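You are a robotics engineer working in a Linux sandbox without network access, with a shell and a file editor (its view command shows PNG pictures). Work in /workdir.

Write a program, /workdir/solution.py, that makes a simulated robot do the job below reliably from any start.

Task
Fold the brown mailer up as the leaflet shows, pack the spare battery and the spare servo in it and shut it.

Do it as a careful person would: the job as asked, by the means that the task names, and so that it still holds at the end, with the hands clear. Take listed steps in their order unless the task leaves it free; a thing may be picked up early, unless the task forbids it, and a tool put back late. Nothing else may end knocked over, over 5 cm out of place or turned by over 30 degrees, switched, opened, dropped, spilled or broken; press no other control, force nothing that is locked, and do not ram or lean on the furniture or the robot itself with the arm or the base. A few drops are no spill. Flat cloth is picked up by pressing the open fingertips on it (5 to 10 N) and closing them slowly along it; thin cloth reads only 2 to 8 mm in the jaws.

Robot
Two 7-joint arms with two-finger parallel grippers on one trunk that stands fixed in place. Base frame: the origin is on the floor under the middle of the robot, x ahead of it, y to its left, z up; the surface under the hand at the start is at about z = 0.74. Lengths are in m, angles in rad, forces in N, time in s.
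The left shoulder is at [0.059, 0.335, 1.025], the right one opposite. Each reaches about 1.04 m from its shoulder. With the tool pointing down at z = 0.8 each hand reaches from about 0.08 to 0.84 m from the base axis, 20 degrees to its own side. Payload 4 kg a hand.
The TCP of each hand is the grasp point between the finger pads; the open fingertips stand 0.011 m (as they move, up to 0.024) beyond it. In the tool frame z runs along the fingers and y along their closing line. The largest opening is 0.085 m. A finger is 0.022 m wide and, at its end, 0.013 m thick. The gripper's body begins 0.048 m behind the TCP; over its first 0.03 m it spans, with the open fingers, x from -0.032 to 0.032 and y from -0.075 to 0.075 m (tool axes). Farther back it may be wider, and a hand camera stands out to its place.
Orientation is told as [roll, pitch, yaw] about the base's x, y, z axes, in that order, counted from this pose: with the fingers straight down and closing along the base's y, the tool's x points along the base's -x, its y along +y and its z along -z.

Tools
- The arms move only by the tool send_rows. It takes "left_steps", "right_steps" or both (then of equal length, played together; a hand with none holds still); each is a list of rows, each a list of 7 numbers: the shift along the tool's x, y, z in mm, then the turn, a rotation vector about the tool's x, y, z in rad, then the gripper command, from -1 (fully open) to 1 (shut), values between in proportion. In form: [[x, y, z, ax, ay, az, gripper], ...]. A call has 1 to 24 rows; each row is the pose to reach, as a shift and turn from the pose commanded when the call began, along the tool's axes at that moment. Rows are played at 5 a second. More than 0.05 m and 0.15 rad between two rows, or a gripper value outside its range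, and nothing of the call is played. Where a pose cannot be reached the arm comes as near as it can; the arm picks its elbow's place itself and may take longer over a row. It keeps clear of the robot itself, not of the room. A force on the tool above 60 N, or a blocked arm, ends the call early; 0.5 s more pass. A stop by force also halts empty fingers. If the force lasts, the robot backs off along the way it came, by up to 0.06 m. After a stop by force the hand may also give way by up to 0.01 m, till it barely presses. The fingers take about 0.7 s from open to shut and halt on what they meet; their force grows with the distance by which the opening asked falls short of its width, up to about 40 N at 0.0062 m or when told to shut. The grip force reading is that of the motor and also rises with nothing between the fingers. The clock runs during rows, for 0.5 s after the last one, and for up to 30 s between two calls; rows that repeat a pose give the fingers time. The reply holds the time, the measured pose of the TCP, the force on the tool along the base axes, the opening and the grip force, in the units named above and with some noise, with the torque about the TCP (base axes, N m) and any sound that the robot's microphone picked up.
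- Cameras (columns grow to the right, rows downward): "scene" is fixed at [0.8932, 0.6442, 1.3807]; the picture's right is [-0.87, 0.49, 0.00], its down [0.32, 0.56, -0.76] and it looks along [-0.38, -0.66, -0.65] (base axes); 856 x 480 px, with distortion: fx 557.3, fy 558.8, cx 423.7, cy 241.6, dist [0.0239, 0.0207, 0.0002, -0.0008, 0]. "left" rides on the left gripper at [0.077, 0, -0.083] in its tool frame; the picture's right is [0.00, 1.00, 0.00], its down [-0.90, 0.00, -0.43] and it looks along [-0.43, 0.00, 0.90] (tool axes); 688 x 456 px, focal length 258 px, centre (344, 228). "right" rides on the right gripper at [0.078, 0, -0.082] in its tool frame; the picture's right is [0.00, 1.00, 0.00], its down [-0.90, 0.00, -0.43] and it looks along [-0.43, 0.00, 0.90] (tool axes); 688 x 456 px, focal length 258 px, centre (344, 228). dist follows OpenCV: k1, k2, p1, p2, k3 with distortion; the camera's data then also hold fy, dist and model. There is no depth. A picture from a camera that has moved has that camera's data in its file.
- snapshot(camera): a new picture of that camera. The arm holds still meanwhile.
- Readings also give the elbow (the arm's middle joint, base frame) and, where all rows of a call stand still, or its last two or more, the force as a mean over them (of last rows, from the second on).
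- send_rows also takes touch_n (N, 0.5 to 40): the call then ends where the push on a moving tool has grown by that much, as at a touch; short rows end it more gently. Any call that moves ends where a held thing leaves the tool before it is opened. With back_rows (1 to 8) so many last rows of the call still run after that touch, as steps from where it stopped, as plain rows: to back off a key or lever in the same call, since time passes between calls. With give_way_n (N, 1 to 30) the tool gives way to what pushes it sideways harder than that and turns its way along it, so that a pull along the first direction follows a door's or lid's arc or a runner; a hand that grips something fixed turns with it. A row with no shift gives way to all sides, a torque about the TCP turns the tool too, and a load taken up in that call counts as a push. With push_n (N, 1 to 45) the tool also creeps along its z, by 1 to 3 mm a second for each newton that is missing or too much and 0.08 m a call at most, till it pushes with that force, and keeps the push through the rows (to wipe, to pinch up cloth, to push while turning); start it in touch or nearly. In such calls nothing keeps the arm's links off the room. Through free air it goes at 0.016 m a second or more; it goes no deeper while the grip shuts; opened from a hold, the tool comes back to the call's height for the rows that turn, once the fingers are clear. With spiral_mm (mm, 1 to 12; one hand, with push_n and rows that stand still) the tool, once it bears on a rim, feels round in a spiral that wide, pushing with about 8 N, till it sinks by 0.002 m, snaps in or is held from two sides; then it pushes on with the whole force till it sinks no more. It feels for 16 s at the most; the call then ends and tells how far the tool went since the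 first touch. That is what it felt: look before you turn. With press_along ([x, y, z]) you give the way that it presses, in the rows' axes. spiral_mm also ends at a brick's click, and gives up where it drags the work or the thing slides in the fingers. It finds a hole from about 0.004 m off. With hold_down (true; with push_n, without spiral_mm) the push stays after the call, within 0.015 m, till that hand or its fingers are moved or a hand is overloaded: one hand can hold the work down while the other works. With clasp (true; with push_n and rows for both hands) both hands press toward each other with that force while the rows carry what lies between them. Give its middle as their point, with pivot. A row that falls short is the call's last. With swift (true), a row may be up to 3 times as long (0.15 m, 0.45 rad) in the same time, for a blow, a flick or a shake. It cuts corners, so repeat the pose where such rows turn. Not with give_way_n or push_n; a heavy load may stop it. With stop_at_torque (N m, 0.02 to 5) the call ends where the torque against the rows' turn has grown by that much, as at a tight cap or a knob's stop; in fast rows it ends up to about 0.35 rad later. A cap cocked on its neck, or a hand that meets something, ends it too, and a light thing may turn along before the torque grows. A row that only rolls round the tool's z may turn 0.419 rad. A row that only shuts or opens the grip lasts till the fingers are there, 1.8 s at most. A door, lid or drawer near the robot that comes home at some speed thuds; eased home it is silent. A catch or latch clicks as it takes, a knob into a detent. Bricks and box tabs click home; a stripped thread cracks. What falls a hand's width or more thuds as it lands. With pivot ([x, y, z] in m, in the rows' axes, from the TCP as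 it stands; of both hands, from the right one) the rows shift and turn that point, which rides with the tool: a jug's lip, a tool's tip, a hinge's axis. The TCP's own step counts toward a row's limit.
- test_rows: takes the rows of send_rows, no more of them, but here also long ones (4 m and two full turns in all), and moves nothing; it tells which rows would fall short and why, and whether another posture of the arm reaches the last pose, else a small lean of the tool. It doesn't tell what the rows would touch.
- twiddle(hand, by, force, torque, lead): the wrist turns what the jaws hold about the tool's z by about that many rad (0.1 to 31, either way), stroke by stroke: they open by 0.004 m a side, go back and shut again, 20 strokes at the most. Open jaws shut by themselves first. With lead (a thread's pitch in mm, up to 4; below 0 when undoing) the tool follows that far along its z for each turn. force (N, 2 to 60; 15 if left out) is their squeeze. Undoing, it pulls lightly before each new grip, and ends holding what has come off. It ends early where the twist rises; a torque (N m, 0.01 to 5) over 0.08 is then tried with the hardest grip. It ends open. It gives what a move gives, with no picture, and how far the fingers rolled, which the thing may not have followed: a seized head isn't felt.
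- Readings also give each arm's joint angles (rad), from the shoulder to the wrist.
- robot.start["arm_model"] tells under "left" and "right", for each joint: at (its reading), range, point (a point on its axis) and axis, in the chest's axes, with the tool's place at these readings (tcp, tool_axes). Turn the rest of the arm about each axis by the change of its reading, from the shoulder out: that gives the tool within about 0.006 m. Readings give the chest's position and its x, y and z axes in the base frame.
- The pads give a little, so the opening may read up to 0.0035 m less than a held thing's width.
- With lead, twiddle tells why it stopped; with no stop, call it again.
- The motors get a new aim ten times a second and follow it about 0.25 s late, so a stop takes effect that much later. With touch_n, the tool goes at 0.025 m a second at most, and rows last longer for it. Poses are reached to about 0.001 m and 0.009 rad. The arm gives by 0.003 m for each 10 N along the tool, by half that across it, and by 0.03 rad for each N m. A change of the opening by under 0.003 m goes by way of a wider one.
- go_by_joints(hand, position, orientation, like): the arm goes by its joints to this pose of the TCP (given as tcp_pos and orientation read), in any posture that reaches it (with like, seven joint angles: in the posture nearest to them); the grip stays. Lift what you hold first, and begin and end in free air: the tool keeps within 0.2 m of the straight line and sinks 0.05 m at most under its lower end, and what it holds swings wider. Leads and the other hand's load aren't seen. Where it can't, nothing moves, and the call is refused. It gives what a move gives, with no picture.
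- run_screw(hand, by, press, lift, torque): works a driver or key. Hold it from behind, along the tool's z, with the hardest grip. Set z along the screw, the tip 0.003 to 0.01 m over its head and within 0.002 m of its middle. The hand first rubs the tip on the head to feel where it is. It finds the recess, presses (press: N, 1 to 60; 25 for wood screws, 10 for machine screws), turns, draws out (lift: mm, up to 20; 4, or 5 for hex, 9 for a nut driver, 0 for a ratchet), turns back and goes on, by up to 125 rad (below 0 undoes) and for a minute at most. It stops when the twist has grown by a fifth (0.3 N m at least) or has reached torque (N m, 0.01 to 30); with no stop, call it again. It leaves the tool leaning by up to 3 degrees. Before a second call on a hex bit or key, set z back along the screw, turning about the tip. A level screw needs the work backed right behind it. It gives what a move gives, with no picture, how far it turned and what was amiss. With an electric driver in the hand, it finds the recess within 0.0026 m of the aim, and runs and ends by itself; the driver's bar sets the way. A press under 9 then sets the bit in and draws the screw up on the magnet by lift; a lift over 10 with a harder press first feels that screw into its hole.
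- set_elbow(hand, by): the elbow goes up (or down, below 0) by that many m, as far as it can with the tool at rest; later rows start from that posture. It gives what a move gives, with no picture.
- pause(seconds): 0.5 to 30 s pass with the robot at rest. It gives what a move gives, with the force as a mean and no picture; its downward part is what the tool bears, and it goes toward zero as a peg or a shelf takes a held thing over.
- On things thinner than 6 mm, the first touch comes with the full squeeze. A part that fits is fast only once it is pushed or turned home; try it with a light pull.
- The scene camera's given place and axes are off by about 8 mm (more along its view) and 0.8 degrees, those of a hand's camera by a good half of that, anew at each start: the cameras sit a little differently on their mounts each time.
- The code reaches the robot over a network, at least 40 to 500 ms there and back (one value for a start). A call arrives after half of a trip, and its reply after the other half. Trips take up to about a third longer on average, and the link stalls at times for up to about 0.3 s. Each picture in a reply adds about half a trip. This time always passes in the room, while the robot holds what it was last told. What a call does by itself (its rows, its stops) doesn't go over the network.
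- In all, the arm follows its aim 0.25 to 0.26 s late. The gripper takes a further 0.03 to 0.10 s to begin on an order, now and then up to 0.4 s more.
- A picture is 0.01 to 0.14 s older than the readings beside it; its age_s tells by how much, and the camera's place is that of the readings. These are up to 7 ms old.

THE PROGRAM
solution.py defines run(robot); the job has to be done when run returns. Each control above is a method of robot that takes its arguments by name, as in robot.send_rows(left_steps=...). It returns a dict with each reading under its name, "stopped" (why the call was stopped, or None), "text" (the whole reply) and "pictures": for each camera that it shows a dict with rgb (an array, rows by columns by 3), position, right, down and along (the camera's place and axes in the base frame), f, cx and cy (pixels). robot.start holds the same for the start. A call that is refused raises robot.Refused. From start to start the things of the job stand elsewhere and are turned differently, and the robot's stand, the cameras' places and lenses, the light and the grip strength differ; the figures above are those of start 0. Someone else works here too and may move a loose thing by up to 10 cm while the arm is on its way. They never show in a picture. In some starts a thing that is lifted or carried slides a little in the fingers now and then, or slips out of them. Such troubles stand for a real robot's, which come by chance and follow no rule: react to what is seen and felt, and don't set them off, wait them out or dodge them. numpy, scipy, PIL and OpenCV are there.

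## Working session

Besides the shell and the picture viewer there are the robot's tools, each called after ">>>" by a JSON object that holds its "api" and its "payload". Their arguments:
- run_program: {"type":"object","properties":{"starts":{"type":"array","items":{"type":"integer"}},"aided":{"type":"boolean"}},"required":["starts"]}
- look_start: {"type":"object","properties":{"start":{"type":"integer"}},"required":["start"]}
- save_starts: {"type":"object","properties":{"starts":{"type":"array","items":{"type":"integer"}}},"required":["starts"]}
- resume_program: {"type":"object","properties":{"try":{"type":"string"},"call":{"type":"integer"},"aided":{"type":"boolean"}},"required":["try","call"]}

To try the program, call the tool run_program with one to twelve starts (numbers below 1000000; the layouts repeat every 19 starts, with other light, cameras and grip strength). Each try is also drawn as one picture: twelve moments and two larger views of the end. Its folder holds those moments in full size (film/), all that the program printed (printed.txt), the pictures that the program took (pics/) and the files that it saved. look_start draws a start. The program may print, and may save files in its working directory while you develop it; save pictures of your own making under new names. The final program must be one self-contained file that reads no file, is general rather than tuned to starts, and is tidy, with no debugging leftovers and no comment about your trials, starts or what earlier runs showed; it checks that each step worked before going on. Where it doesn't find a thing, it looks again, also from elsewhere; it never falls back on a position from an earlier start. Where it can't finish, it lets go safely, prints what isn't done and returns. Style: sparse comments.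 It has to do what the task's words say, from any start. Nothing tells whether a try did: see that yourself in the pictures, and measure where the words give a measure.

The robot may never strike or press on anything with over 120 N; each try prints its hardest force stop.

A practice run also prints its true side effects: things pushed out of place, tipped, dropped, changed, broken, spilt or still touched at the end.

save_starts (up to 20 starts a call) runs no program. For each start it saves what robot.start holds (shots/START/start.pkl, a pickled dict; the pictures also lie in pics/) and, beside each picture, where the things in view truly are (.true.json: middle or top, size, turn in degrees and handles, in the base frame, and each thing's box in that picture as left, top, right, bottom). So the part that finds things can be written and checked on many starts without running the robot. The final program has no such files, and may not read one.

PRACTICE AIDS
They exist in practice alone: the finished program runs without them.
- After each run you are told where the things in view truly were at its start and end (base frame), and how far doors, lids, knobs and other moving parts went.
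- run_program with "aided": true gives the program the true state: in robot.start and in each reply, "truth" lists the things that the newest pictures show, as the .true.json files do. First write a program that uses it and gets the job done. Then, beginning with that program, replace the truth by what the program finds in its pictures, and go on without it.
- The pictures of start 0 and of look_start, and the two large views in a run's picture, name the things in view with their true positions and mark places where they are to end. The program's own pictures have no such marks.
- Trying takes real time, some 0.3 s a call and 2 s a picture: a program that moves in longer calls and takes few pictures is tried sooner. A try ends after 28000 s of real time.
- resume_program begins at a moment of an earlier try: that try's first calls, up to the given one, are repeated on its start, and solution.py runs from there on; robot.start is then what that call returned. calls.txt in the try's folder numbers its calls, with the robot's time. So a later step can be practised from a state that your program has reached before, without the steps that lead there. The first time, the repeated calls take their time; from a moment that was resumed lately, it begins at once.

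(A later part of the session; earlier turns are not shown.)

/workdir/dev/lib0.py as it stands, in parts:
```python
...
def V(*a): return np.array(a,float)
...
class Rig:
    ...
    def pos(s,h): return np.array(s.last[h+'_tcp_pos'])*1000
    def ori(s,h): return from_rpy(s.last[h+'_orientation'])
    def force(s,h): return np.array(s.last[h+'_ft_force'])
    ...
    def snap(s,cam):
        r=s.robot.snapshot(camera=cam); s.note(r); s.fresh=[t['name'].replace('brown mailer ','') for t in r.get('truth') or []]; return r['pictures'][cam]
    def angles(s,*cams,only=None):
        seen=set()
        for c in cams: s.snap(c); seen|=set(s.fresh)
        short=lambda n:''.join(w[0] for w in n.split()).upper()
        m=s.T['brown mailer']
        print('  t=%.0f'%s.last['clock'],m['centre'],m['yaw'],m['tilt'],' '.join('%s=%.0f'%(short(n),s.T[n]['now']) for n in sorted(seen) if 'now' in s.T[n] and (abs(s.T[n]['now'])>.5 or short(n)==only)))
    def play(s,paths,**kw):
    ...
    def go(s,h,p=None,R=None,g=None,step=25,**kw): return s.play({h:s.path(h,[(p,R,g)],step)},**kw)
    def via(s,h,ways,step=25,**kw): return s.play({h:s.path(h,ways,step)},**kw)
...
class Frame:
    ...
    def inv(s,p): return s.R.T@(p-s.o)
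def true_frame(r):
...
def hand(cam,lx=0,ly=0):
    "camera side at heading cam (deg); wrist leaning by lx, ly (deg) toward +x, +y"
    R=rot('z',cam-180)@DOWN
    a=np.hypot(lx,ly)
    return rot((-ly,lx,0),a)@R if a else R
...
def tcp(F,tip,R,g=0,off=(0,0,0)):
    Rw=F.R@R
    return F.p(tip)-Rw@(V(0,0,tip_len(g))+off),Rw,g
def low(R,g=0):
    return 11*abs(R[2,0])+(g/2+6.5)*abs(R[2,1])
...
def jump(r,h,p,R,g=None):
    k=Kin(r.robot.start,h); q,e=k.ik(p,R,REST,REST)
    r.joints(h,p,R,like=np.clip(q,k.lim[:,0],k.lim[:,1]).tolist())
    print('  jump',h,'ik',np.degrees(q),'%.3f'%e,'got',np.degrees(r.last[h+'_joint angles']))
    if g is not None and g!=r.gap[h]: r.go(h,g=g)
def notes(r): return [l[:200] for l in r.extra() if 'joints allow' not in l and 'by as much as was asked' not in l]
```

>>> {"api": "run_program", "payload": {"starts": [16], "aided": true}}

```text
start 16: the program ran to its end; ended at 101 s after 42 calls; force stops 0; side effects: mailer is still touched; picture: runs/007_start16/film.png
truly, at the start (base frame, m): brown mailer middle [0.46, 0.121, 0.741], turned -97.0 degrees; spare battery middle [0.61, -0.096, 0.748], turned -108.0 degrees; brown mailer inside top [0.464, 0.121, 0.743], turned -97.0 degrees; spare servo middle [0.468, -0.167, 0.749], turned -28.0 degrees; brown mailer right inner wall middle [0.438, -0.041, 0.741], turned to -0.0 degrees (shut 90.0, open 0.0); brown mailer left wall top middle [0.477, 0.255, 0.741], turned to -0.0 degrees (shut 90.0, open 0.0); brown mailer left outer wall middle [0.473, 0.226, 0.741], turned to -0.0 degrees (shut 90.0, open 0.0); brown mailer left inner wall middle [0.481, 0.284, 0.741], turned to -0.0 degrees (shut 90.0, open 0.0); brown mailer left back ear middle [0.543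, 0.206, 0.741], turned to 0.0 degrees (shut 90.0, open 0.0); brown mailer right wall top middle [0.442, -0.012, 0.741], turned to -0.0 degrees (shut 90.0, open 0.0); brown mailer left front ear middle [0.401, 0.225, 0.741], turned to -0.0 degrees (shut 90.0, open 0.0); brown mailer right back ear middle [0.518, 0.018, 0.741], turned to 0.0 degrees (shut 90.0, open 0.0); brown mailer right outer wall middle [0.446, 0.017, 0.741], turned to -0.0 degrees (shut 90.0, open 0.0); brown mailer right lid wing middle [0.592, 0.017, 0.741], turned to 0.0 degrees (shut 90.0, open 0.0); brown mailer left lid wing middle [0.614, 0.188, 0.741], turned to 0.0 degrees (shut 90.0, open 0.0); brown mailer back wall middle [0.532, 0.112, 0.741], turned to -0.0 degrees (shut 90.0, open 0.0)
truly, at the end (base frame, m): brown mailer middle [0.462, 0.121, 0.741], turned -97.0 degrees; spare battery middle [0.61, -0.096, 0.748], turned -108.0 degrees; brown mailer inside top [0.466, 0.12, 0.743], turned -97.0 degrees; spare servo middle [0.468, -0.167, 0.749], turned -28.0 degrees; brown mailer left outer wall middle [0.474, 0.225, 0.742], turned to 0.0 degrees (shut 90.0, open 0.0); brown mailer left back ear middle [0.544, 0.206, 0.742], turned to 0.0 degrees (shut 90.0, open 0.0); brown mailer back wall middle [0.534, 0.112, 0.742], turned to 0.0 degrees (shut 90.0, open 0.0); brown mailer left wall top middle [0.478, 0.255, 0.742], turned to -0.0 degrees (shut 90.0, open 0.0); brown mailer left front ear middle [0.402, 0.224, 0.742], turned to 0.0 degrees (shut 90.0, open 0.0); brown mailer front wall middle [0.389, 0.13, 0.742], turned to 1.2 degrees (shut 90.0, open 0.0); brown mailer left inner wall middle [0.481, 0.284, 0.742], turned to -0.0 degrees (shut 90.0, open 0.0); brown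 mailer left lid wing middle [0.615, 0.189, 0.742], turned to 0.0 degrees (shut 90.0, open 0.0); brown mailer lid middle [0.605, 0.103, 0.742], turned to -0.0 degrees (shut 90.0, open 0.0); brown mailer right front ear middle [0.379, 0.035, 0.742], turned to -0.0 degrees (shut 90.0, open 0.0); brown mailer right back ear middle [0.521, 0.018, 0.742], turned to -0.0 degrees (shut 90.0, open 0.0); brown mailer right outer wall middle [0.449, 0.017, 0.742], turned to -0.0 degrees (shut 90.0, open 0.0)
truly, parts that move: brown mailer right inner wall turns from 90 (shut) to 0 (open) degrees: -0 at the start, -0 to -0 on the way, -0 at the end; brown mailer left wall top turns from 90 (shut) to 0 (open) degrees: -0 at the start, -0 to -0 on the way, -0 at the end; brown mailer left outer wall turns from 90 (shut) to 0 (open) degrees: -0 at the start, -0 to 0.1 on the way, 0 at the end; brown mailer left inner wall turns from 90 (shut) to 0 (open) degrees: -0 at the start, -0 to -0 on the way, -0 at the end; brown mailer left back ear turns from 90 (shut) to 0 (open) degrees: 0 at the start, 0 to 0 on the way, 0 at the end; brown mailer right wall top turns from 90 (shut) to 0 (open) degrees: -0 at the start, -0 to -0 on the way, -0 at the end; brown mailer left front ear turns from 90 (shut) to 0 (open) degrees: -0 at the start, -0 to -0 on the way, 0 at the end; brown mailer right back ear turns from 90 (shut) to 0 (open) degrees: 0 at the start, 0 to 0 on the way, -0 at the end
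[459.6 121.4 740. ] -97.4967184384409
  jump left ik [ -14.9   44.9  -29.5   91.2   -9.1   58.2 -105.7] 0.000 got [ -14.5   44.8  -28.6   91.1  -10.    58.5 -104.7]
touch tip [-40.   24.7   9.3] f [ 0.3 -0.4  0.1] other [ 0.2 -0.5 -0.2] stopped in row 6 (le []
press tip [-40.   24.7   8.2] f [-0.5 -2.8  7.3] other [-0.3 -0.5 -0.5]  []
pre tip [  35.8 -116.     3.3] f [-0.1 -0.5  0.5] other [-0.4 -2.2  7.7]  []
table tip [  34.6 -115.5   -0.1] f [-0.   0.3 -0.2] other [ 0.3 -0.1  3.1] stopped in row 6 (ri []
up tip [  35.5 -115.3    0.9] f [0.6 0.1 0.1] other [0.3 0.  2.8]  []
edge tip [  35.1 -109.5    0.9] f [0.1 0.4 0. ] other [-0.2 -0.2  0.5] stopped in row 8 (ri []
L 52.00293138088081
push tip [  35.3 -108.5    0.3] f [ 1.3 -2.9  0.6] other [-0.5  1.3  0.2]  []
10 tip [  35.4 -107.7    9.6] f [-0.4 -1.9  0. ] other [0.4 1.3 2.4]  []
  t=35 [0.462, 0.121, 0.741] -97.0 0 FW=1
20 tip [  35.6 -105.    17.6] f [1.1 0.2 0.1] other [0.  0.  1.8]  []
  t=37 [0.462, 0.121, 0.741] -97.0 0 FW=1
30 tip [  35.7 -101.9   25.9] f [-0.3  0.8 -0.1] other [-0.1 -0.5  1.2]  []
  t=39 [0.462, 0.121, 0.741] -97.0 0 FW=1
40 tip [ 35.4 -96.   32.6] f [ 0.3 -0.1 -0.7] other [-0.8  0.2  0.7]  []
  t=41 [0.462, 0.121, 0.741] -97.0 0 FW=1
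50 tip [ 35.9 -89.8  39. ] f [-0.4  0.9 -0.2] other [-0.1 -0.6  1.6]  []
  t=43 [0.462, 0.121, 0.741] -97.0 0 FW=1
60 tip [ 35.5 -82.7  42.9] f [ 0.2 -0.3  0.4] other [1. 0. 1.]  []
  t=46 [0.462, 0.121, 0.741] -97.0 0 FW=1
-75 tip [ 35.4 -74.3  36.6] f [ 0.1  0.3 -0.1] other [-1.1  0.8  0.2]  []
  t=48 [0.462, 0.121, 0.741] -97.0 0 FW=1
-68 tip [ 36.  -68.2  36.5] f [-1.3 -0.4 -0.8] other [ 0.4 -0.6  1.4]  []
  t=50 [0.462, 0.121, 0.741] -97.0 0 FW=1
-60 tip [ 35.8 -60.1  35.7] f [-0.3  0.1 -0.2] other [1.2 0.3 1.2]  []
  t=52 [0.462, 0.121, 0.741] -97.0 0 FW=1
-52 tip [ 36.2 -52.5  36.3] f [-0.1  0.3 -0.5] other [-0.  -0.6  2. ]  []
  t=54 [0.462, 0.121, 0.741] -97.0 0 FW=1
-45 tip [ 35.7 -46.1  36.4] f [ 0.4 -0.   0.5] other [-1.1 -1.7 -0.2]  []
  t=56 [0.462, 0.121, 0.741] -97.0 0 FW=1
  t=58 [0.462, 0.121, 0.741] -97.0 0 FW=1
  t=79 [0.462, 0.121, 0.741] -97.0 0 FW=1
  t=100 [0.462, 0.121, 0.741] -97.0 0 FW=1
```

```bash
cd /workdir; head -12 $(ls -d runs/* | tail -1)/printed.txt
```

```text
[459.6 121.4 740. ] -97.4967184384409
  jump left ik [ -14.9   44.9  -29.5   91.2   -9.1   58.2 -105.7] 0.000 got [ -14.5   44.8  -28.6   91.1  -10.    58.5 -104.7]
touch tip [-40.   24.7   9.3] f [ 0.3 -0.4  0.1] other [ 0.2 -0.5 -0.2] stopped in row 6 (le []
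press tip [-40.   24.7   8.2] f [-0.5 -2.8  7.3] other [-0.3 -0.5 -0.5]  []
pre tip [  35.8 -116.     3.3] f [-0.1 -0.5  0.5] other [-0.4 -2.2  7.7]  []
table tip [  34.6 -115.5   -0.1] f [-0.   0.3 -0.2] other [ 0.3 -0.1  3.1] stopped in row 6 (ri []
up tip [  35.5 -115.3    0.9] f [0.6 0.1 0.1] other [0.3 0.  2.8]  []
edge tip [  35.1 -109.5    0.9] f [0.1 0.4 0. ] other [-0.2 -0.2  0.5] stopped in row 8 (ri []
L 52.00293138088081
push tip [  35.3 -108.5    0.3] f [ 1.3 -2.9  0.6] other [-0.5  1.3  0.2]  []
10 tip [  35.4 -107.7    9.6] f [-0.4 -1.9  0. ] other [0.4 1.3 2.4]  []
  t=35 [0.462, 0.121, 0.741] -97.0 0 FW=1
```

```bash
cd /workdir; cat > dev/e3.py <<'EOF'
def run(robot):
    r=Rig(robot); F=true_frame(r); print(F.o,F.yaw)
    def rep(tag,h='right'):
        print(tag,'tip',F.inv(r.pos(h)+r.ori(h)[:,2]*24),'f',F.R.T@r.force(h),'other',F.R.T@r.force('left' if h=='right' else 'right'),(r.last['stopped'] or '')[:20],notes(r))
    Rh=hand(200,-28,10)
    jump(r,'left',*tcp(F,(-40,25,100),Rh)); r.via('left',[tcp(F,(-40,25,low(Rh)+6),Rh)])
    r.go('left',r.cmd['left'][0]-V(0,0,10),step=1,touch_n=2); rep('touch','left')
    r.play({'left':[(*r.cmd['left'],0)]*6},push_n=22,hold_down=True,press_along=(r.cmd['left'][1].T@V(0,0,-1)).tolist()); rep('press','left')
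    R=hand(-90)
    r.via('right',[tcp(F,(35,-120,100),R),tcp(F,(35,-115,4),R)]); rep('pre')
    r.go('right',*tcp(F,(35,-115,.6),R))
    r.go('right',r.cmd['right'][0]+F.R@V(0,12,0),step=1,touch_n=2); rep('edge')
    t=F.inv(r.pos('right')+r.ori('right')[:,2]*24)
    L=-46.5-(t[1]+11); print('L',L)
    def at(a,ov): return tcp(F,(35,-46.5-11-(L-ov)*np.cos(np.radians(a)),t[2]+(L-ov)*np.sin(np.radians(a))),R)
    r.go('right',*at(0,2.5)); r.via('right',[at(0,2.5)]*3); rep('push')
    for a in range(6,50,6):
        r.via('right',[at(a-4,2.5),at(a-2,2.5),at(a,2.5),at(a,2.5),at(a,2.5)]); rep(a); r.angles('right',only='FW')
    r.snap('scene')
    for y in (-82,-75,-68,-60,-52,-45):
        r.via('right',[tcp(F,(35,y,33),R)]*4); rep(y); r.angles('right',only='FW')
    r.via('right',[tcp(F,(35,-120,33),R),tcp(F,(35,-120,100),R)]); r.angles('right',only='FW')
    for i in range(2): r.last=robot.pause(seconds=20); r.angles('right',only='FW')
    r.snap('scene')
EOF
cat dev/lib0.py dev/e3.py > solution.py
```

```text
(no output)
```

>>> {"api": "run_program", "payload": {"starts": [16], "aided": true}}

```text
start 16: the program ran to its end; ended at 105 s after 46 calls; force stops 0; side effects: mailer is still touched; picture: runs/008_start16/film.png
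truly, at the start (base frame, m): brown mailer middle [0.46, 0.121, 0.741], turned -97.0 degrees; spare battery middle [0.61, -0.096, 0.748], turned -108.0 degrees; brown mailer inside top [0.464, 0.121, 0.743], turned -97.0 degrees; spare servo middle [0.468, -0.167, 0.749], turned -28.0 degrees; brown mailer right inner wall middle [0.438, -0.041, 0.741], turned to -0.0 degrees (shut 90.0, open 0.0); brown mailer left wall top middle [0.477, 0.255, 0.741], turned to -0.0 degrees (shut 90.0, open 0.0); brown mailer left outer wall middle [0.473, 0.226, 0.741], turned to -0.0 degrees (shut 90.0, open 0.0); brown mailer left inner wall middle [0.481, 0.284, 0.741], turned to -0.0 degrees (shut 90.0, open 0.0); brown mailer left back ear middle [0.543, 0.206, 0.741], turned to 0.0 degrees (shut 90.0, open 0.0); brown mailer right wall top middle [0.442, -0.012, 0.741], turned to -0.0 degrees (shut 90.0, open 0.0); brown mailer left front ear middle [0.401, 0.225, 0.741], turned to -0.0 degrees (shut 90.0, open 0.0); brown mailer right back ear middle [0.518, 0.018, 0.741], turned to 0.0 degrees (shut 90.0, open 0.0); brown mailer right outer wall middle [0.446, 0.017, 0.741], turned to -0.0 degrees (shut 90.0, open 0.0); brown mailer right lid wing middle [0.592, 0.017, 0.741], turned to 0.0 degrees (shut 90.0, open 0.0); brown mailer left lid wing middle [0.614, 0.188, 0.741], turned to 0.0 degrees (shut 90.0, open 0.0); brown mailer back wall middle [0.532, 0.112, 0.741], turned to -0.0 degrees (shut 90.0, open 0.0)
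truly, at the end (base frame, m): brown mailer middle [0.461, 0.121, 0.741], turned -97.0 degrees; spare battery middle [0.61, -0.096, 0.748], turned -108.0 degrees; brown mailer inside top [0.465, 0.12, 0.743], turned -97.0 degrees; spare servo middle [0.468, -0.167, 0.749], turned -28.0 degrees; brown mailer left back ear middle [0.544, 0.206, 0.742], turned to 0.1 degrees (shut 90.0, open 0.0); brown mailer left outer wall middle [0.474, 0.225, 0.742], turned to 0.1 degrees (shut 90.0, open 0.0); brown mailer back wall middle [0.533, 0.111, 0.741], turned to 0.0 degrees (shut 90.0, open 0.0); brown mailer left wall top middle [0.478, 0.254, 0.742], turned to -0.0 degrees (shut 90.0, open 0.0); brown mailer left front ear middle [0.402, 0.224, 0.742], turned to 0.0 degrees (shut 90.0, open 0.0); brown mailer front wall middle [0.389, 0.13, 0.742], turned to 0.5 degrees (shut 90.0, open 0.0); brown mailer left inner wall middle [0.482, 0.283, 0.742], turned to -0.0 degrees (shut 90.0, open 0.0); brown mailer left lid wing middle [0.615, 0.187, 0.742], turned to 0.0 degrees (shut 90.0, open 0.0); brown mailer lid middle [0.604, 0.102, 0.742], turned to -0.0 degrees (shut 90.0, open 0.0); brown mailer right front ear middle [0.378, 0.036, 0.742], turned to -0.0 degrees (shut 90.0, open 0.0); brown mailer right back ear middle [0.52, 0.017, 0.742], turned to 0.0 degrees (shut 90.0, open 0.0); brown mailer right outer wall middle [0.447, 0.017, 0.742], turned to -0.0 degrees (shut 90.0, open 0.0)
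truly, parts that move: brown mailer right inner wall turns from 90 (shut) to 0 (open) degrees: -0 at the start, -0 to -0 on the way, -0 at the end; brown mailer left wall top turns from 90 (shut) to 0 (open) degrees: -0 at the start, -0 to -0 on the way, -0 at the end; brown mailer left outer wall turns from 90 (shut) to 0 (open) degrees: -0 at the start, -0 to 0.1 on the way, 0.1 at the end; brown mailer left inner wall turns from 90 (shut) to 0 (open) degrees: -0 at the start, -0 to -0 on the way, -0 at the end; brown mailer left back ear turns from 90 (shut) to 0 (open) degrees: 0 at the start, 0 to 0.1 on the way, 0.1 at the end; brown mailer right wall top turns from 90 (shut) to 0 (open) degrees: -0 at the start, -0 to -0 on the way, -0 at the end; brown mailer left front ear turns from 90 (shut) to 0 (open) degrees: -0 at the start, -0 to -0 on the way, 0 at the end; brown mailer right back ear turns from 90 (shut) to 0 (open) degrees: 0 at the start, 0 to 0 on the way, 0 at the end
[459.6 121.4 740. ] -97.4967184384409
  jump left ik [ -14.9   44.9  -29.5   91.2   -9.1   58.2 -105.7] 0.000 got [ -14.5   44.8  -28.6   91.1  -10.    58.5 -104.7]
touch tip [-40.   24.7   9.3] f [ 0.3 -0.4  0.1] other [ 0.2 -0.5 -0.2] stopped in row 6 (le []
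press tip [-39.9  24.6   7.1] f [-1.8 -5.  21.4] other [-0.1  0.1  0.2]  []
pre tip [  34.7 -116.8    3.9] f [0.3 0.6 0.2] other [-2.1 -3.5 21.2]  []
edge tip [  36.  -110.2    0.9] f [-0.9 -0.2  1. ] other [-1.9 -3.5 21.6] stopped in row 8 (ri []
L 52.74286319621294
push tip [  35.1 -110.1    0.4] f [ 1.4 -2.8  0.6] other [-1.9 -4.5 20.5]  []
6 tip [  34.9 -109.6    5.7] f [ 1.2 -1.9 -1.1] other [-1.  -4.2 21.2]  []
  t=33 [0.46, 0.121, 0.741] -97.0 0 FW=5
12 tip [  34.2 -107.3   10.8] f [ 0.4 -1.3  0.7] other [-0.6 -4.  21.3]  []
  t=35 [0.46, 0.121, 0.741] -97.0 0 FW=0
18 tip [  34.6 -105.3   16.1] f [0.2 0.6 0.7] other [-1.5 -3.4 21.1]  []
  t=37 [0.46, 0.121, 0.741] -97.0 0 FW=0
24 tip [  34.7 -102.9   21.6] f [ 0.2 -0.2  0. ] other [-1.6 -3.1 21.6]  []
  t=39 [0.46, 0.121, 0.741] -97.0 0 FW=0
30 tip [  34.6 -101.2   26.2] f [ 0.8 -0.3 -0.3] other [-2.  -4.3 22. ]  []
  t=41 [0.46, 0.121, 0.741] -97.0 0 FW=0
36 tip [ 35.2 -98.7  30.6] f [0.2 0.5 0.1] other [-0.8 -2.3 21.7]  []
  t=44 [0.46, 0.121, 0.741] -97.0 0 FW=0
42 tip [ 34.8 -94.6  33.9] f [-1.1 -0.3  0.3] other [-1.5 -4.  20.5]  []
  t=46 [0.46, 0.121, 0.741] -97.0 0 FW=0
48 tip [ 34.1 -91.2  38.8] f [-0.2 -0.9  0.6] other [-1.8 -3.9 21.5]  []
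  t=48 [0.46, 0.121, 0.741] -97.0 0 FW=0
-82 tip [ 35.1 -82.2  32.3] f [-0.   0.2 -0.6] other [-1.3 -3.8 20.7]  []
  t=50 [0.461, 0.121, 0.741] -97.0 0 FW=0
-75 tip [ 34.5 -74.   32. ] f [0.5 0.2 0.6] other [-2.1 -3.4 21. ]  []
  t=52 [0.461, 0.121, 0.741] -97.0 0 FW=0
-68 tip [ 35.  -67.2  31.7] f [-0.   0.9  0.2] other [-1.9 -3.9 19.9]  []
  t=54 [0.461, 0.121, 0.741] -97.0 0 FW=0
-60 tip [ 35.1 -59.1  31.6] f [-0.4 -1.4 -0.2] other [-1.4 -3.3 21.6]  []
  t=56 [0.461, 0.121, 0.741] -97.0 0 FW=0
-52 tip [ 35.2 -51.1  31.5] f [-0.7 -0.2 -0.1] other [-1.  -3.  21.5]  []
  t=58 [0.461, 0.121, 0.741] -97.0 0 FW=0
-45 tip [ 34.9 -45.7  31.9] f [0.3 0.3 0.1] other [-1.3 -4.  21.2]  []
  t=60 [0.461, 0.121, 0.741] -97.0 0 FW=0
  t=62 [0.461, 0.121, 0.741] -97.0 0 FW=0
  t=83 [0.461, 0.121, 0.741] -97.0 0 FW=0
  t=104 [0.461, 0.121, 0.741] -97.0 0 FW=0
```

```bash
cd /workdir; cat >> dev/lib0.py <<'EOF'
import builtins
def print(*a):
    with open('log.txt','a') as f: builtins.print(*a,file=f)
EOF
cat > dev/log.sh <<'EOF'
#!/bin/bash
d=$(ls -d /workdir/runs/* | tail -${1:-1} | head -1); echo $d; cat $d/log.txt
EOF
chmod +x dev/log.sh
cat > dev/e3.py <<'EOF'
def run(robot):
    r=Rig(robot); F=true_frame(r); print(F.o,F.yaw)
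    def rep(tag,h='right'):
        print(tag,'tip',F.inv(r.pos(h)+r.ori(h)[:,2]*24),'f',F.R.T@r.force(h),(r.last['stopped'] or '')[:20],notes(r))
    Rh=hand(200,-28,10)
    jump(r,'left',*tcp(F,(-40,25,100),Rh)); r.via('left',[tcp(F,(-40,25,low(Rh)+6),Rh)])
    r.go('left',r.cmd['left'][0]-V(0,0,10),step=1,touch_n=2); rep('touch','left')
    r.play({'left':[(*r.cmd['left'],0)]*6},push_n=22,hold_down=True,press_along=(r.cmd['left'][1].T@V(0,0,-1)).tolist()); rep('press','left')
    R=hand(-90)
    r.via('right',[tcp(F,(35,-120,100),R),tcp(F,(35,-115,4),R)]); rep('pre')
    r.go('right',*tcp(F,(35,-115,.6),R))
    r.go('right',r.cmd['right'][0]+F.R@V(0,12,0),step=1,touch_n=2); rep('edge')
    L=52
    along=(r.cmd['right'][1].T@F.R@V(0,1,0)).tolist()
    r.play({'right':[(*r.cmd['right'],0)]*5},push_n=6,press_along=along); rep('push')
    for a0 in (0,15,30):
        p,Rw=r.cmd['right']
        d=lambda a:F.R@V(0,-L*np.cos(np.radians(a)),L*np.sin(np.radians(a)))
        r.play({'right':[(p+d(a0+k)-d(a0),Rw,0) for k in np.arange(1.5,15.1,1.5)]},push_n=6,press_along=along); rep(a0+15); r.angles('right',only='FW')
    r.snap('scene')
    z=F.inv(r.pos('right'))[2]-24
    for y in (-84,-78,-72,-66,-60,-52,-45):
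        r.via('right',[tcp(F,(35,y,z),R)]); r.last=robot.pause(seconds=2); rep(y); r.angles('right',only='FW')
    r.via('right',[tcp(F,(35,-120,z),R),tcp(F,(35,-120,100),R)]); r.angles('right',only='FW')
    for i in range(2): r.last=robot.pause(seconds=20); r.angles('right',only='FW')
    r.snap('scene')
EOF
cat dev/lib0.py dev/e3.py > solution.py
```

```text
(no output)
```

>>> {"api": "run_program", "payload": {"starts": [16], "aided": true}}

```text
start 16: the program ran to its end; ended at 116 s after 44 calls; force stops 0; side effects: mailer is still touched; picture: runs/009_start16/film.png
truly, at the start (base frame, m): brown mailer middle [0.46, 0.121, 0.741], turned -97.0 degrees; spare battery middle [0.61, -0.096, 0.748], turned -108.0 degrees; brown mailer inside top [0.464, 0.121, 0.743], turned -97.0 degrees; spare servo middle [0.468, -0.167, 0.749], turned -28.0 degrees; brown mailer right inner wall middle [0.438, -0.041, 0.741], turned to -0.0 degrees (shut 90.0, open 0.0); brown mailer left wall top middle [0.477, 0.255, 0.741], turned to -0.0 degrees (shut 90.0, open 0.0); brown mailer left outer wall middle [0.473, 0.226, 0.741], turned to -0.0 degrees (shut 90.0, open 0.0); brown mailer left inner wall middle [0.481, 0.284, 0.741], turned to -0.0 degrees (shut 90.0, open 0.0); brown mailer left back ear middle [0.543, 0.206, 0.741], turned to 0.0 degrees (shut 90.0, open 0.0); brown mailer right wall top middle [0.442, -0.012, 0.741], turned to -0.0 degrees (shut 90.0, open 0.0); brown mailer left front ear middle [0.401, 0.225, 0.741], turned to -0.0 degrees (shut 90.0, open 0.0); brown mailer right back ear middle [0.518, 0.018, 0.741], turned to 0.0 degrees (shut 90.0, open 0.0); brown mailer right outer wall middle [0.446,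 0.017, 0.741], turned to -0.0 degrees (shut 90.0, open 0.0); brown mailer right lid wing middle [0.592, 0.017, 0.741], turned to 0.0 degrees (shut 90.0, open 0.0); brown mailer left lid wing middle [0.614, 0.188, 0.741], turned to 0.0 degrees (shut 90.0, open 0.0); brown mailer back wall middle [0.532, 0.112, 0.741], turned to -0.0 degrees (shut 90.0, open 0.0)
truly, at the end (base frame, m): brown mailer middle [0.463, 0.12, 0.741], turned -96.0 degrees; spare battery middle [0.61, -0.096, 0.748], turned -108.0 degrees; brown mailer inside top [0.467, 0.119, 0.743], turned -96.0 degrees; spare servo middle [0.468, -0.167, 0.749], turned -28.0 degrees; brown mailer left back ear middle [0.544, 0.206, 0.742], turned to 0.1 degrees (shut 90.0, open 0.0); brown mailer left outer wall middle [0.474, 0.224, 0.742], turned to 0.1 degrees (shut 90.0, open 0.0); brown mailer back wall middle [0.535, 0.112, 0.741], turned to 0.1 degrees (shut 90.0, open 0.0); brown mailer left wall top middle [0.477, 0.254, 0.742], turned to -0.0 degrees (shut 90.0, open 0.0); brown mailer left front ear middle [0.402, 0.222, 0.742], turned to 0.0 degrees (shut 90.0, open 0.0); brown mailer front wall middle [0.39, 0.128, 0.742], turned to -0.0 degrees (shut 90.0, open 0.0); brown mailer left inner wall middle [0.481, 0.283, 0.742], turned to -0.0 degrees (shut 90.0, open 0.0); brown mailer left lid wing middle [0.616, 0.189, 0.742], turned to 0.0 degrees (shut 90.0, open 0.0); brown mailer lid middle [0.606, 0.104, 0.742], turned to -0.0 degrees (shut 90.0, open 0.0); brown mailer right front ear middle [0.381, 0.034, 0.742], turned to -0.0 degrees (shut 90.0, open 0.0); brown mailer right back ear middle [0.523, 0.018, 0.742], turned to 0.0 degrees (shut 90.0, open 0.0); brown mailer right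 outer wall middle [0.451, 0.016, 0.742], turned to -0.0 degrees (shut 90.0, open 0.0)
truly, parts that move: brown mailer right inner wall turns from 90 (shut) to 0 (open) degrees: -0 at the start, -0 to -0 on the way, -0 at the end; brown mailer left wall top turns from 90 (shut) to 0 (open) degrees: -0 at the start, -0 to -0 on the way, -0 at the end; brown mailer left outer wall turns from 90 (shut) to 0 (open) degrees: -0 at the start, -0 to 0.1 on the way, 0.1 at the end; brown mailer left inner wall turns from 90 (shut) to 0 (open) degrees: -0 at the start, -0 to -0 on the way, -0 at the end; brown mailer left back ear turns from 90 (shut) to 0 (open) degrees: 0 at the start, 0 to 0.1 on the way, 0.1 at the end; brown mailer right wall top turns from 90 (shut) to 0 (open) degrees: -0 at the start, -0 to -0 on the way, -0 at the end; brown mailer left front ear turns from 90 (shut) to 0 (open) degrees: -0 at the start, -0 to -0 on the way, 0 at the end; brown mailer right back ear turns from 90 (shut) to 0 (open) degrees: 0 at the start, 0 to 0 on the way, 0 at the end
```

```bash
cd /workdir; dev/log.sh
```

```text
/workdir/runs/009_start16
[459.6 121.4 740. ] -97.4967184384409
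  jump left ik [ -14.9   44.9  -29.5   91.2   -9.1   58.2 -105.7] 0.000 got [ -14.1   44.7  -27.8   91.   -10.6   58.6 -104.3]
touch tip [-40.   25.2   9.2] f [ 0.6 -0.7  1.4] stopped in row 6 (le []
press tip [-40.   25.1   6.9] f [-2.  -4.8 20.1]  []
pre tip [  35.3 -115.4    4.4] f [0.2 1.1 0.3]  []
edge tip [  35.2 -110.2    1. ] f [-0.2  0.3 -0.7] stopped in row 9 (ri []
push tip [  36.1 -108.9    1.1] f [ 1.2 -4.6  1.2]  []
15 tip [  35.1 -100.5   14.4] f [ 0.4 -0.1 -0.2]  []
  t=35 [0.462, 0.12, 0.741] -96.0 0 FW=-0
30 tip [ 35.4 -68.1  27.3] f [ 0.2  0.3 -1. ]  []
  t=38 [0.462, 0.12, 0.741] -96.0 0 FW=-0
45 tip [ 35.8 -30.8  37.9] f [-0.6  0.4 -0.8]  []
  t=41 [0.462, 0.12, 0.741] -96.0 0 FW=-0
-84 tip [ 34.4 -84.4  37.4] f [0.2 0.  0.9]  []
  t=46 [0.462, 0.12, 0.741] -96.0 0 FW=-0
-78 tip [ 34.7 -78.9  37.7] f [0.8 0.1 1.3]  []
  t=50 [0.462, 0.12, 0.741] -96.0 0 FW=-0
-72 tip [ 34.7 -73.   37.3] f [ 0.3  0.3 -0.7]  []
  t=54 [0.462, 0.12, 0.741] -96.0 0 FW=-0
-66 tip [ 34.5 -66.5  37.8] f [-0.3  0.5  0.7]  []
  t=58 [0.462, 0.12, 0.741] -96.0 0 FW=-0
-60 tip [ 34.3 -61.5  38.2] f [1.2 0.3 0.1]  []
  t=63 [0.462, 0.12, 0.741] -96.0 0 FW=-0
-52 tip [ 34.2 -53.5  37.5] f [-0.3  0.2 -0.2]  []
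  t=67 [0.462, 0.12, 0.741] -96.0 0 FW=-0
-45 tip [ 34.5 -46.1  38. ] f [ 0.1  0.3 -1. ]  []
  t=71 [0.462, 0.12, 0.741] -96.0 0 FW=-0
  t=73 [0.462, 0.12, 0.741] -96.0 0 FW=-0
  t=94 [0.463, 0.12, 0.741] -96.0 0 FW=-0
  t=116 [0.463, 0.12, 0.741] -96.0 0 FW=-0
```

```bash
cd /workdir; cat > dev/e3.py <<'EOF'
def run(robot):
    r=Rig(robot); F=true_frame(r); print(F.o,F.yaw)
    def rep(tag,h='right'):
        print(tag,'tip',F.inv(r.pos(h)+r.ori(h)[:,2]*24),'f',F.R.T@r.force(h),(r.last['stopped'] or '')[:20],notes(r))
    Rh=hand(200,-28,10)
    jump(r,'left',*tcp(F,(-25,25,100),Rh)); r.via('left',[tcp(F,(-25,25,low(Rh)+6),Rh)])
    r.go('left',r.cmd['left'][0]-V(0,0,10),step=1,touch_n=2); rep('touch','left')
    r.play({'left':[(*r.cmd['left'],0)]*8},push_n=35,hold_down=True,press_along=(r.cmd['left'][1].T@V(0,0,-1)).tolist()); rep('press','left')
    R=hand(-90); X=22
    r.via('right',[tcp(F,(X,-120,100),R),tcp(F,(X,-115,4),R)]); rep('pre')
    L=52
    for ov,da,amax in ((4,3,9),(6,3,9),(6,3,18),(6,8,32)):
        print('--',ov,da)
        r.via('right',[tcp(F,(X,-115,4),R),tcp(F,(X,-115,-1.5),R)]); 
        def at(a,ov): return tcp(F,(X,-46.5-11-(L-ov)*np.cos(np.radians(a)),-1.5+(L-ov)*np.sin(np.radians(a))),R)
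        r.via('right',[at(0,ov)]*3,step=3); rep('push')
        r.via('right',[at(a,ov) for a in np.arange(da,amax+.1,da)]+[at(amax,ov)]*2); rep('lift'); r.angles('right',only='FW')
        r.last=robot.pause(seconds=3); rep('wait'); r.angles('right',only='FW')
        r.go('right',r.cmd['right'][0]+F.R@V(0,-25,0)); r.angles('right',only='FW')
EOF
cat dev/lib0.py dev/e3.py > solution.py
```

```text
(no output)
```

>>> {"api": "run_program", "payload": {"starts": [16], "aided": true}}

```text
start 16: the program ran to its end; ended at 70 s after 38 calls; force stops 0; side effects: mailer is still touched; picture: runs/010_start16/film.png
truly, at the start (base frame, m): brown mailer middle [0.46, 0.121, 0.741], turned -97.0 degrees; spare battery middle [0.61, -0.096, 0.748], turned -108.0 degrees; brown mailer inside top [0.464, 0.121, 0.743], turned -97.0 degrees; spare servo middle [0.468, -0.167, 0.749], turned -28.0 degrees; brown mailer right inner wall middle [0.438, -0.041, 0.741], turned to -0.0 degrees (shut 90.0, open 0.0); brown mailer left wall top middle [0.477, 0.255, 0.741], turned to -0.0 degrees (shut 90.0, open 0.0); brown mailer left outer wall middle [0.473, 0.226, 0.741], turned to -0.0 degrees (shut 90.0, open 0.0); brown mailer left inner wall middle [0.481, 0.284, 0.741], turned to -0.0 degrees (shut 90.0, open 0.0); brown mailer left back ear middle [0.543, 0.206, 0.741], turned to 0.0 degrees (shut 90.0, open 0.0); brown mailer right wall top middle [0.442, -0.012, 0.741], turned to -0.0 degrees (shut 90.0, open 0.0); brown mailer left front ear middle [0.401, 0.225, 0.741], turned to -0.0 degrees (shut 90.0, open 0.0); brown mailer right back ear middle [0.518, 0.018, 0.741], turned to 0.0 degrees (shut 90.0, open 0.0); brown mailer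 right outer wall middle [0.446, 0.017, 0.741], turned to -0.0 degrees (shut 90.0, open 0.0); brown mailer right lid wing middle [0.592, 0.017, 0.741], turned to 0.0 degrees (shut 90.0, open 0.0); brown mailer left lid wing middle [0.614, 0.188, 0.741], turned to 0.0 degrees (shut 90.0, open 0.0); brown mailer back wall middle [0.532, 0.112, 0.741], turned to -0.0 degrees (shut 90.0, open 0.0)
truly, at the end (base frame, m): brown mailer middle [0.464, 0.119, 0.741], turned -96.0 degrees; spare battery middle [0.61, -0.096, 0.748], turned -108.0 degrees; brown mailer inside top [0.467, 0.119, 0.743], turned -96.0 degrees; spare servo middle [0.468, -0.167, 0.749], turned -28.0 degrees; brown mailer back wall middle [0.536, 0.111, 0.741], turned to 0.1 degrees (shut 90.0, open 0.0); brown mailer front wall middle [0.391, 0.127, 0.742], turned to -0.0 degrees (shut 90.0, open 0.0); brown mailer left back ear middle [0.544, 0.206, 0.742], turned to 0.1 degrees (shut 90.0, open 0.0); brown mailer left outer wall middle [0.474, 0.223, 0.742], turned to 0.1 degrees (shut 90.0, open 0.0); brown mailer right front ear middle [0.383, 0.032, 0.742], turned to -0.0 degrees (shut 90.0, open 0.0); brown mailer left wall top middle [0.478, 0.253, 0.742], turned to -0.0 degrees (shut 90.0, open 0.0); brown mailer left front ear middle [0.402, 0.221, 0.741], turned to 0.0 degrees (shut 90.0, open 0.0); brown mailer lid middle [0.607, 0.104, 0.742], turned to -0.1 degrees (shut 90.0, open 0.0); brown mailer left lid wing middle [0.616, 0.189, 0.742], turned to 0.0 degrees (shut 90.0, open 0.0); brown mailer left inner wall middle [0.481, 0.282, 0.742], turned to -0.0 degrees (shut 90.0, open 0.0); brown mailer right back ear middle [0.525, 0.017, 0.742], turned to 0.0 degrees (shut 90.0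, open 0.0); brown mailer right outer wall middle [0.453, 0.015, 0.742], turned to 0.0 degrees (shut 90.0, open 0.0)
truly, parts that move: brown mailer right inner wall turns from 90 (shut) to 0 (open) degrees: -0 at the start, -0 to -0 on the way, -0 at the end; brown mailer left wall top turns from 90 (shut) to 0 (open) degrees: -0 at the start, -0 to -0 on the way, -0 at the end; brown mailer left outer wall turns from 90 (shut) to 0 (open) degrees: -0 at the start, -0 to 0.1 on the way, 0.1 at the end; brown mailer left inner wall turns from 90 (shut) to 0 (open) degrees: -0 at the start, -0 to -0 on the way, -0 at the end; brown mailer left back ear turns from 90 (shut) to 0 (open) degrees: 0 at the start, 0 to 0.1 on the way, 0.1 at the end; brown mailer right wall top turns from 90 (shut) to 0 (open) degrees: -0 at the start, -0 to -0 on the way, -0 at the end; brown mailer left front ear turns from 90 (shut) to 0 (open) degrees: -0 at the start, -0 to -0 on the way, 0 at the end; brown mailer right back ear turns from 90 (shut) to 0 (open) degrees: 0 at the start, 0 to 0 on the way, 0 at the end
```

```bash
cd /workdir; dev/log.sh
```

```text
/workdir/runs/010_start16
[459.6 121.4 740. ] -97.4967184384409
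  jump left ik [ -13.7   45.   -30.2   91.4   -9.    57.2 -107.4] 0.000 got [ -12.5   44.5  -28.5   91.3  -10.2   57.5 -106.5]
touch tip [-25.6  25.5   9.2] f [ 0.6 -0.6  1. ] stopped in row 5 (le []
press tip [-25.6  25.6   6.6] f [-3.1 -5.7 35.4]  []
pre tip [  22.1 -116.5    4.1] f [ 0.8 -1.1 -0.3]  []
-- 4 3
push tip [  22.4 -109.8   -0.1] f [ 2.2 -5.   4.6]  []
lift tip [  22.7 -109.6    4.2] f [ 1.  -4.8 -1.3]  []
  t=31 [0.46, 0.121, 0.741] -97.0 0 FW=5
wait tip [  22.9 -109.2    4.5] f [ 0.1 -3.5 -1. ]  []
  t=35 [0.461, 0.121, 0.741] -97.0 0 FW=5
  t=36 [0.461, 0.121, 0.741] -97.0 0 FW=1
-- 6 3
push tip [  22.  -109.     0.1] f [ 0.7 -6.9  5. ]  []
lift tip [  23.  -108.     4.4] f [ 0.7 -6.9 -1.3]  []
  t=42 [0.461, 0.12, 0.741] -97.0 0 FW=5
wait tip [  23.5 -107.5    4.4] f [ 1.3 -4.6 -1.2]  []
  t=46 [0.462, 0.12, 0.741] -97.0 0 FW=5
  t=47 [0.462, 0.12, 0.741] -97.0 0 FW=1
-- 6 3
push tip [  22.1 -107.5   -0.1] f [ 1.3 -4.   3.2]  []
lift tip [  23.1 -105.3   10.3] f [ 0.5 -6.3 -1.9]  []
  t=53 [0.463, 0.119, 0.741] -96.0 0 FW=12
wait tip [  23.7 -105.2   10.2] f [ 0.2 -6.2 -2.2]  []
  t=57 [0.463, 0.119, 0.741] -96.0 0 FW=12
  t=59 [0.463, 0.119, 0.741] -96.0 0 FW=-0
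-- 6 8
push tip [  22.5 -105.9   -0.3] f [ 0.3 -3.6  2.5]  []
lift tip [ 22.2 -96.5  24. ] f [0.3 0.3 0.1]  []
  t=64 [0.463, 0.119, 0.741] -96.0 0 FW=-0
wait tip [ 22.3 -96.6  24. ] f [ 0.7 -0.1 -0.3]  []
  t=68 [0.463, 0.119, 0.741] -96.0 0 FW=-0
  t=70 [0.464, 0.119, 0.741] -96.0 0 FW=-0
```

```bash
cd /workdir; cat > dev/e3.py <<'EOF'
def run(robot):
    r=Rig(robot); F=true_frame(r); print(F.o,F.yaw)
    def rep(tag,h='right'):
        t=F.inv(r.pos(h)+r.ori(h)[:,2]*24); f=F.R.T@r.force(h); tq=F.R.T@np.array(r.last[h+'_ft_torque'])
        M=tq+np.cross((F.inv(r.pos(h))-V(0,-46.5,1.5))/1000,f)
        print(tag,'tip',t,'err',F.R.T@(r.pos(h)-r.cmd[h][0]),np.degrees(F.R.T@Rot.from_matrix(r.ori(h)@r.cmd[h][1].T).as_rotvec()),'f',f,'M %.3f'%M[0],(r.last['stopped'] or '')[:20],notes(r))
    Rh=hand(160,-15,25)
    jump(r,'left',*tcp(F,(22,32,100),Rh)); r.via('left',[tcp(F,(22,32,low(Rh)+6),Rh)])
    r.go('left',r.cmd['left'][0]-V(0,0,10),step=1,touch_n=2); rep('touch','left')
    r.play({'left':[(*r.cmd['left'],0)]*8},push_n=35,hold_down=True,press_along=(r.cmd['left'][1].T@V(0,0,-1)).tolist()); rep('press','left')
    R=hand(-90); X=22
    r.via('right',[tcp(F,(X,-120,100),R),tcp(F,(X,-115,4),R)]); rep('pre')
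    L=52; ov=12
    r.via('right',[tcp(F,(X,-115,-1.5),R)]); 
    def at(a,ov): return tcp(F,(X,-46.5-11-(L-ov)*np.cos(np.radians(a)),-1.5+(L-ov)*np.sin(np.radians(a))),R)
    r.via('right',[at(0,ov)]*3,step=5); rep('push')
    for a in (10,20,30,40,55,70):
        r.via('right',[at(a-6,ov),at(a-3,ov)]+[at(a,ov)]*4); rep(a); r.angles('right',only='FW')
    r.go('right',r.cmd['right'][0]+F.R@V(0,-10,25)); r.angles('right','scene',only='FW')
    r.last=robot.pause(seconds=10); r.angles('right',only='FW')
    r.via('right',[tcp(F,(X,-125,70),R),tcp(F,(X,-115,15),R)])
    for y,z in ((-95,20),(-85,28),(-75,35),(-65,35),(-55,35),(-45,35)):
        r.via('right',[tcp(F,(X,y,z),R)]); r.last=robot.pause(seconds=2); rep(y); r.angles('right',only='FW')
    r.via('right',[tcp(F,(X,-120,35),R),tcp(F,(X,-120,100),R)],step=8); r.angles('right',only='FW')
    for i in range(3): r.last=robot.pause(seconds=20); r.angles('right',only='FW')
    r.snap('scene')
EOF
cat dev/lib0.py dev/e3.py > solution.py
```

```text
(no output)
```

>>> {"api": "run_program", "payload": {"starts": [16], "aided": true}}

```text
start 16: the program ran to its end; ended at 151 s after 53 calls; force stops 0; side effects: mailer is still touched; picture: runs/011_start16/film.png
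truly, at the start (base frame, m): brown mailer middle [0.46, 0.121, 0.741], turned -97.0 degrees; spare battery middle [0.61, -0.096, 0.748], turned -108.0 degrees; brown mailer inside top [0.464, 0.121, 0.743], turned -97.0 degrees; spare servo middle [0.468, -0.167, 0.749], turned -28.0 degrees; brown mailer right inner wall middle [0.438, -0.041, 0.741], turned to -0.0 degrees (shut 90.0, open 0.0); brown mailer left wall top middle [0.477, 0.255, 0.741], turned to -0.0 degrees (shut 90.0, open 0.0); brown mailer left outer wall middle [0.473, 0.226, 0.741], turned to -0.0 degrees (shut 90.0, open 0.0); brown mailer left inner wall middle [0.481, 0.284, 0.741], turned to -0.0 degrees (shut 90.0, open 0.0); brown mailer left back ear middle [0.543, 0.206, 0.741], turned to 0.0 degrees (shut 90.0, open 0.0); brown mailer right wall top middle [0.442, -0.012, 0.741], turned to -0.0 degrees (shut 90.0, open 0.0); brown mailer left front ear middle [0.401, 0.225, 0.741], turned to -0.0 degrees (shut 90.0, open 0.0); brown mailer right back ear middle [0.518, 0.018, 0.741], turned to 0.0 degrees (shut 90.0, open 0.0); brown mailer right outer wall middle [0.446, 0.017, 0.741], turned to -0.0 degrees (shut 90.0, open 0.0); brown mailer right lid wing middle [0.592, 0.017, 0.741], turned to 0.0 degrees (shut 90.0, open 0.0); brown mailer left lid wing middle [0.614, 0.188, 0.741], turned to 0.0 degrees (shut 90.0, open 0.0); brown mailer back wall middle [0.532, 0.112, 0.741], turned to -0.0 degrees (shut 90.0, open 0.0)
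truly, at the end (base frame, m): brown mailer middle [0.466, 0.119, 0.741], turned -97.0 degrees; spare battery middle [0.61, -0.096, 0.748], turned -108.0 degrees; brown mailer inside top [0.47, 0.119, 0.743], turned -97.0 degrees; spare servo middle [0.468, -0.167, 0.749], turned -28.0 degrees; brown mailer back wall middle [0.539, 0.11, 0.742], turned to 0.1 degrees (shut 90.0, open 0.0); brown mailer right back ear middle [0.525, 0.016, 0.742], turned to 0.1 degrees (shut 90.0, open 0.0); brown mailer right outer wall middle [0.453, 0.015, 0.742], turned to 0.6 degrees (shut 90.0, open 0.0); brown mailer front wall middle [0.405, 0.127, 0.763], turned to 54.5 degrees (shut 90.0, open 0.0); brown mailer lid middle [0.61, 0.101, 0.742], turned to 0.1 degrees (shut 90.0, open 0.0); brown mailer left back ear middle [0.549, 0.204, 0.742], turned to 0.1 degrees (shut 90.0, open 0.0); brown mailer right lid wing middle [0.599, 0.015, 0.742], turned to -0.0 degrees (shut 90.0, open 0.0); brown mailer right wall top middle [0.449, -0.014, 0.742], turned to -0.0 degrees (shut 90.0, open 0.0); brown mailer right front ear middle [0.394, 0.033, 0.762], turned to 0.0 degrees (shut 90.0, open 0.0); brown mailer left outer wall middle [0.48, 0.223, 0.742], turned to 0.4 degrees (shut 90.0, open 0.0); brown mailer left lid wing middle [0.621, 0.186, 0.742], turned to -0.0 degrees (shut 90.0, open 0.0); brown mailer left front ear middle [0.418, 0.221, 0.762], turned to 0.0 degrees (shut 90.0, open 0.0)
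truly, parts that move: brown mailer right inner wall turns from 90 (shut) to 0 (open) degrees: -0 at the start, -0 to -0 on the way, -0 at the end; brown mailer left wall top turns from 90 (shut) to 0 (open) degrees: -0 at the start, -0 to -0 on the way, -0 at the end; brown mailer left outer wall turns from 90 (shut) to 0 (open) degrees: -0 at the start, -0 to 0.5 on the way, 0.4 at the end; brown mailer left inner wall turns from 90 (shut) to 0 (open) degrees: -0 at the start, -0 to -0 on the way, -0 at the end; brown mailer left back ear turns from 90 (shut) to 0 (open) degrees: 0 at the start, 0 to 0.1 on the way, 0.1 at the end; brown mailer right wall top turns from 90 (shut) to 0 (open) degrees: -0 at the start, -0 to -0 on the way, -0 at the end; brown mailer left front ear turns from 90 (shut) to 0 (open) degrees: -0 at the start, -0 to -0 on the way, 0 at the end; brown mailer right back ear turns from 90 (shut) to 0 (open) degrees: 0 at the start, 0 to 0.1 on the way, 0.1 at the end
```

```bash
cd /workdir; dev/log.sh
```

```text
/workdir/runs/011_start16
[459.6 121.4 740. ] -97.4967184384409
  jump left ik [  0.8  56.3 -34.2  67.4   6.1  81.8 -90.9] 0.000 got [  1.4  56.1 -32.9  67.2   5.2  81.9 -90.2]
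touch tip [22.1 32.3  9. ] err [0. 0. 0.] [0. 0. 0.] f [ 0.6 -0.5  1.1] M 0.131 stopped in row 6 (le []
press tip [22.3 32.5  6.8] err [0. 0. 0.] [0. 0. 0.] f [-2.3 -7.9 35.2] M 3.025  []
pre tip [  22.  -116.7    4.3] err [ 0.1 -1.7  0.3] [-0.2  0.1  0.1] f [-0.   1.1  0.5] M -0.094  []
push tip [  22.3 -106.6    0. ] err [ 0.3 -8.7  1.5] [-0.9 -0.   0.4] f [  1.9 -11.2   5.5] M -0.250  []
10 tip [  22.5 -106.2    3.5] err [ 0.5 -8.8 -1.9] [-1.1 -0.2  0.3] f [  1.7 -10.6  -0.8] M 0.094  []
  t=30 [0.464, 0.12, 0.741] -97.0 0 FW=4 ROW=1
20 tip [  23.1 -105.    10. ] err [ 1.  -9.4 -2.2] [-1.2 -0.1  0.4] f [  1.4 -10.9  -1. ] M 0.159  []
  t=32 [0.464, 0.12, 0.742] -97.0 0 BW=1 FW=10 ROW=1
30 tip [  23.1 -103.2   16.2] err [  1.  -10.6  -2.3] [-1.3 -0.2  0.5] f [  1.5 -11.3  -0.6] M 0.155  []
  t=35 [0.465, 0.12, 0.743] -97.0 2 BW=2 FW=13 ROW=1
40 tip [  22.8 -100.1   21.2] err [  0.7 -11.4  -3. ] [-1.3 -0.3  0.4] f [  1.9 -11.3  -0.3] M 0.231  []
  t=37 [0.466, 0.12, 0.742] -97.0 0 FW=24 ROW=1
55 tip [ 22.9 -92.7  32.5] err [  0.8 -11.7   1.2] [-1.2 -0.3  0.5] f [  4.5 -14.1   7.3] M 0.166  []
  t=40 [0.466, 0.12, 0.741] -97.0 0 FW=38 ROW=1
70 tip [ 22.6 -82.6  42.9] err [  0.5 -11.    6.8] [-1.  -0.2  0.5] f [  5.6 -14.9  14.5] M 0.247  []
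  t=42 [0.467, 0.12, 0.741] -97.0 0 FW=54 ROW=1
  t=43 [0.467, 0.12, 0.741] -97.0 0 FW=25 ROW=1
  t=55 [0.467, 0.12, 0.741] -97.0 0 FW=25 ROW=1
-95 tip [ 22.6 -98.3  21.5] err [ 0.6 -3.1  1.5] [-0.4 -0.   0.1] f [ 0.  -5.6  0.8] M 0.134  []
  t=61 [0.467, 0.12, 0.741] -97.0 0 FW=27 ROW=1
-85 tip [ 22.3 -89.9  30.1] err [ 0.3 -4.7  2.1] [-0.4 -0.   0.1] f [ 0.6 -6.9  2.6] M 0.170  []
  t=65 [0.467, 0.12, 0.741] -97.0 0 FW=43 ROW=1
-75 tip [ 22.1 -79.6  36.9] err [ 0.1 -4.4  1.9] [-0.3  0.1  0.2] f [ 0.1 -6.   1.9] M 0.207  []
  t=69 [0.467, 0.12, 0.741] -97.0 0 FW=58 ROW=1
-65 tip [ 22.2 -67.   34.8] err [ 0.2 -1.9 -0.2] [-0.2  0.1  0.1] f [-0.8 -4.   2.5] M 0.150  []
  t=73 [0.467, 0.12, 0.741] -97.0 0 FW=73 ROW=1
-55 tip [ 22.9 -56.4  34.8] err [ 0.9 -1.3 -0.2] [-0.1  0.1  0.1] f [-0.1 -3.7  1.6] M 0.233  []
  t=77 [0.467, 0.12, 0.741] -97.0 0 FW=85 ROW=1
-45 tip [ 22.8 -46.8  34.2] err [ 0.9 -1.7 -0.8] [-0.2  0.1  0.1] f [ 0.5 -3.5  2.3] M 0.147  []
  t=81 [0.467, 0.12, 0.741] -97.0 0 FW=98 ROW=1
  t=86 [0.467, 0.119, 0.741] -97.0 0 FW=55 ROW=1
  t=107 [0.467, 0.119, 0.741] -97.0 0 FW=55 ROW=1
  t=128 [0.466, 0.119, 0.741] -97.0 0 FW=55 ROW=1
  t=150 [0.466, 0.119, 0.741] -97.0 0 FW=54 ROW=1
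```

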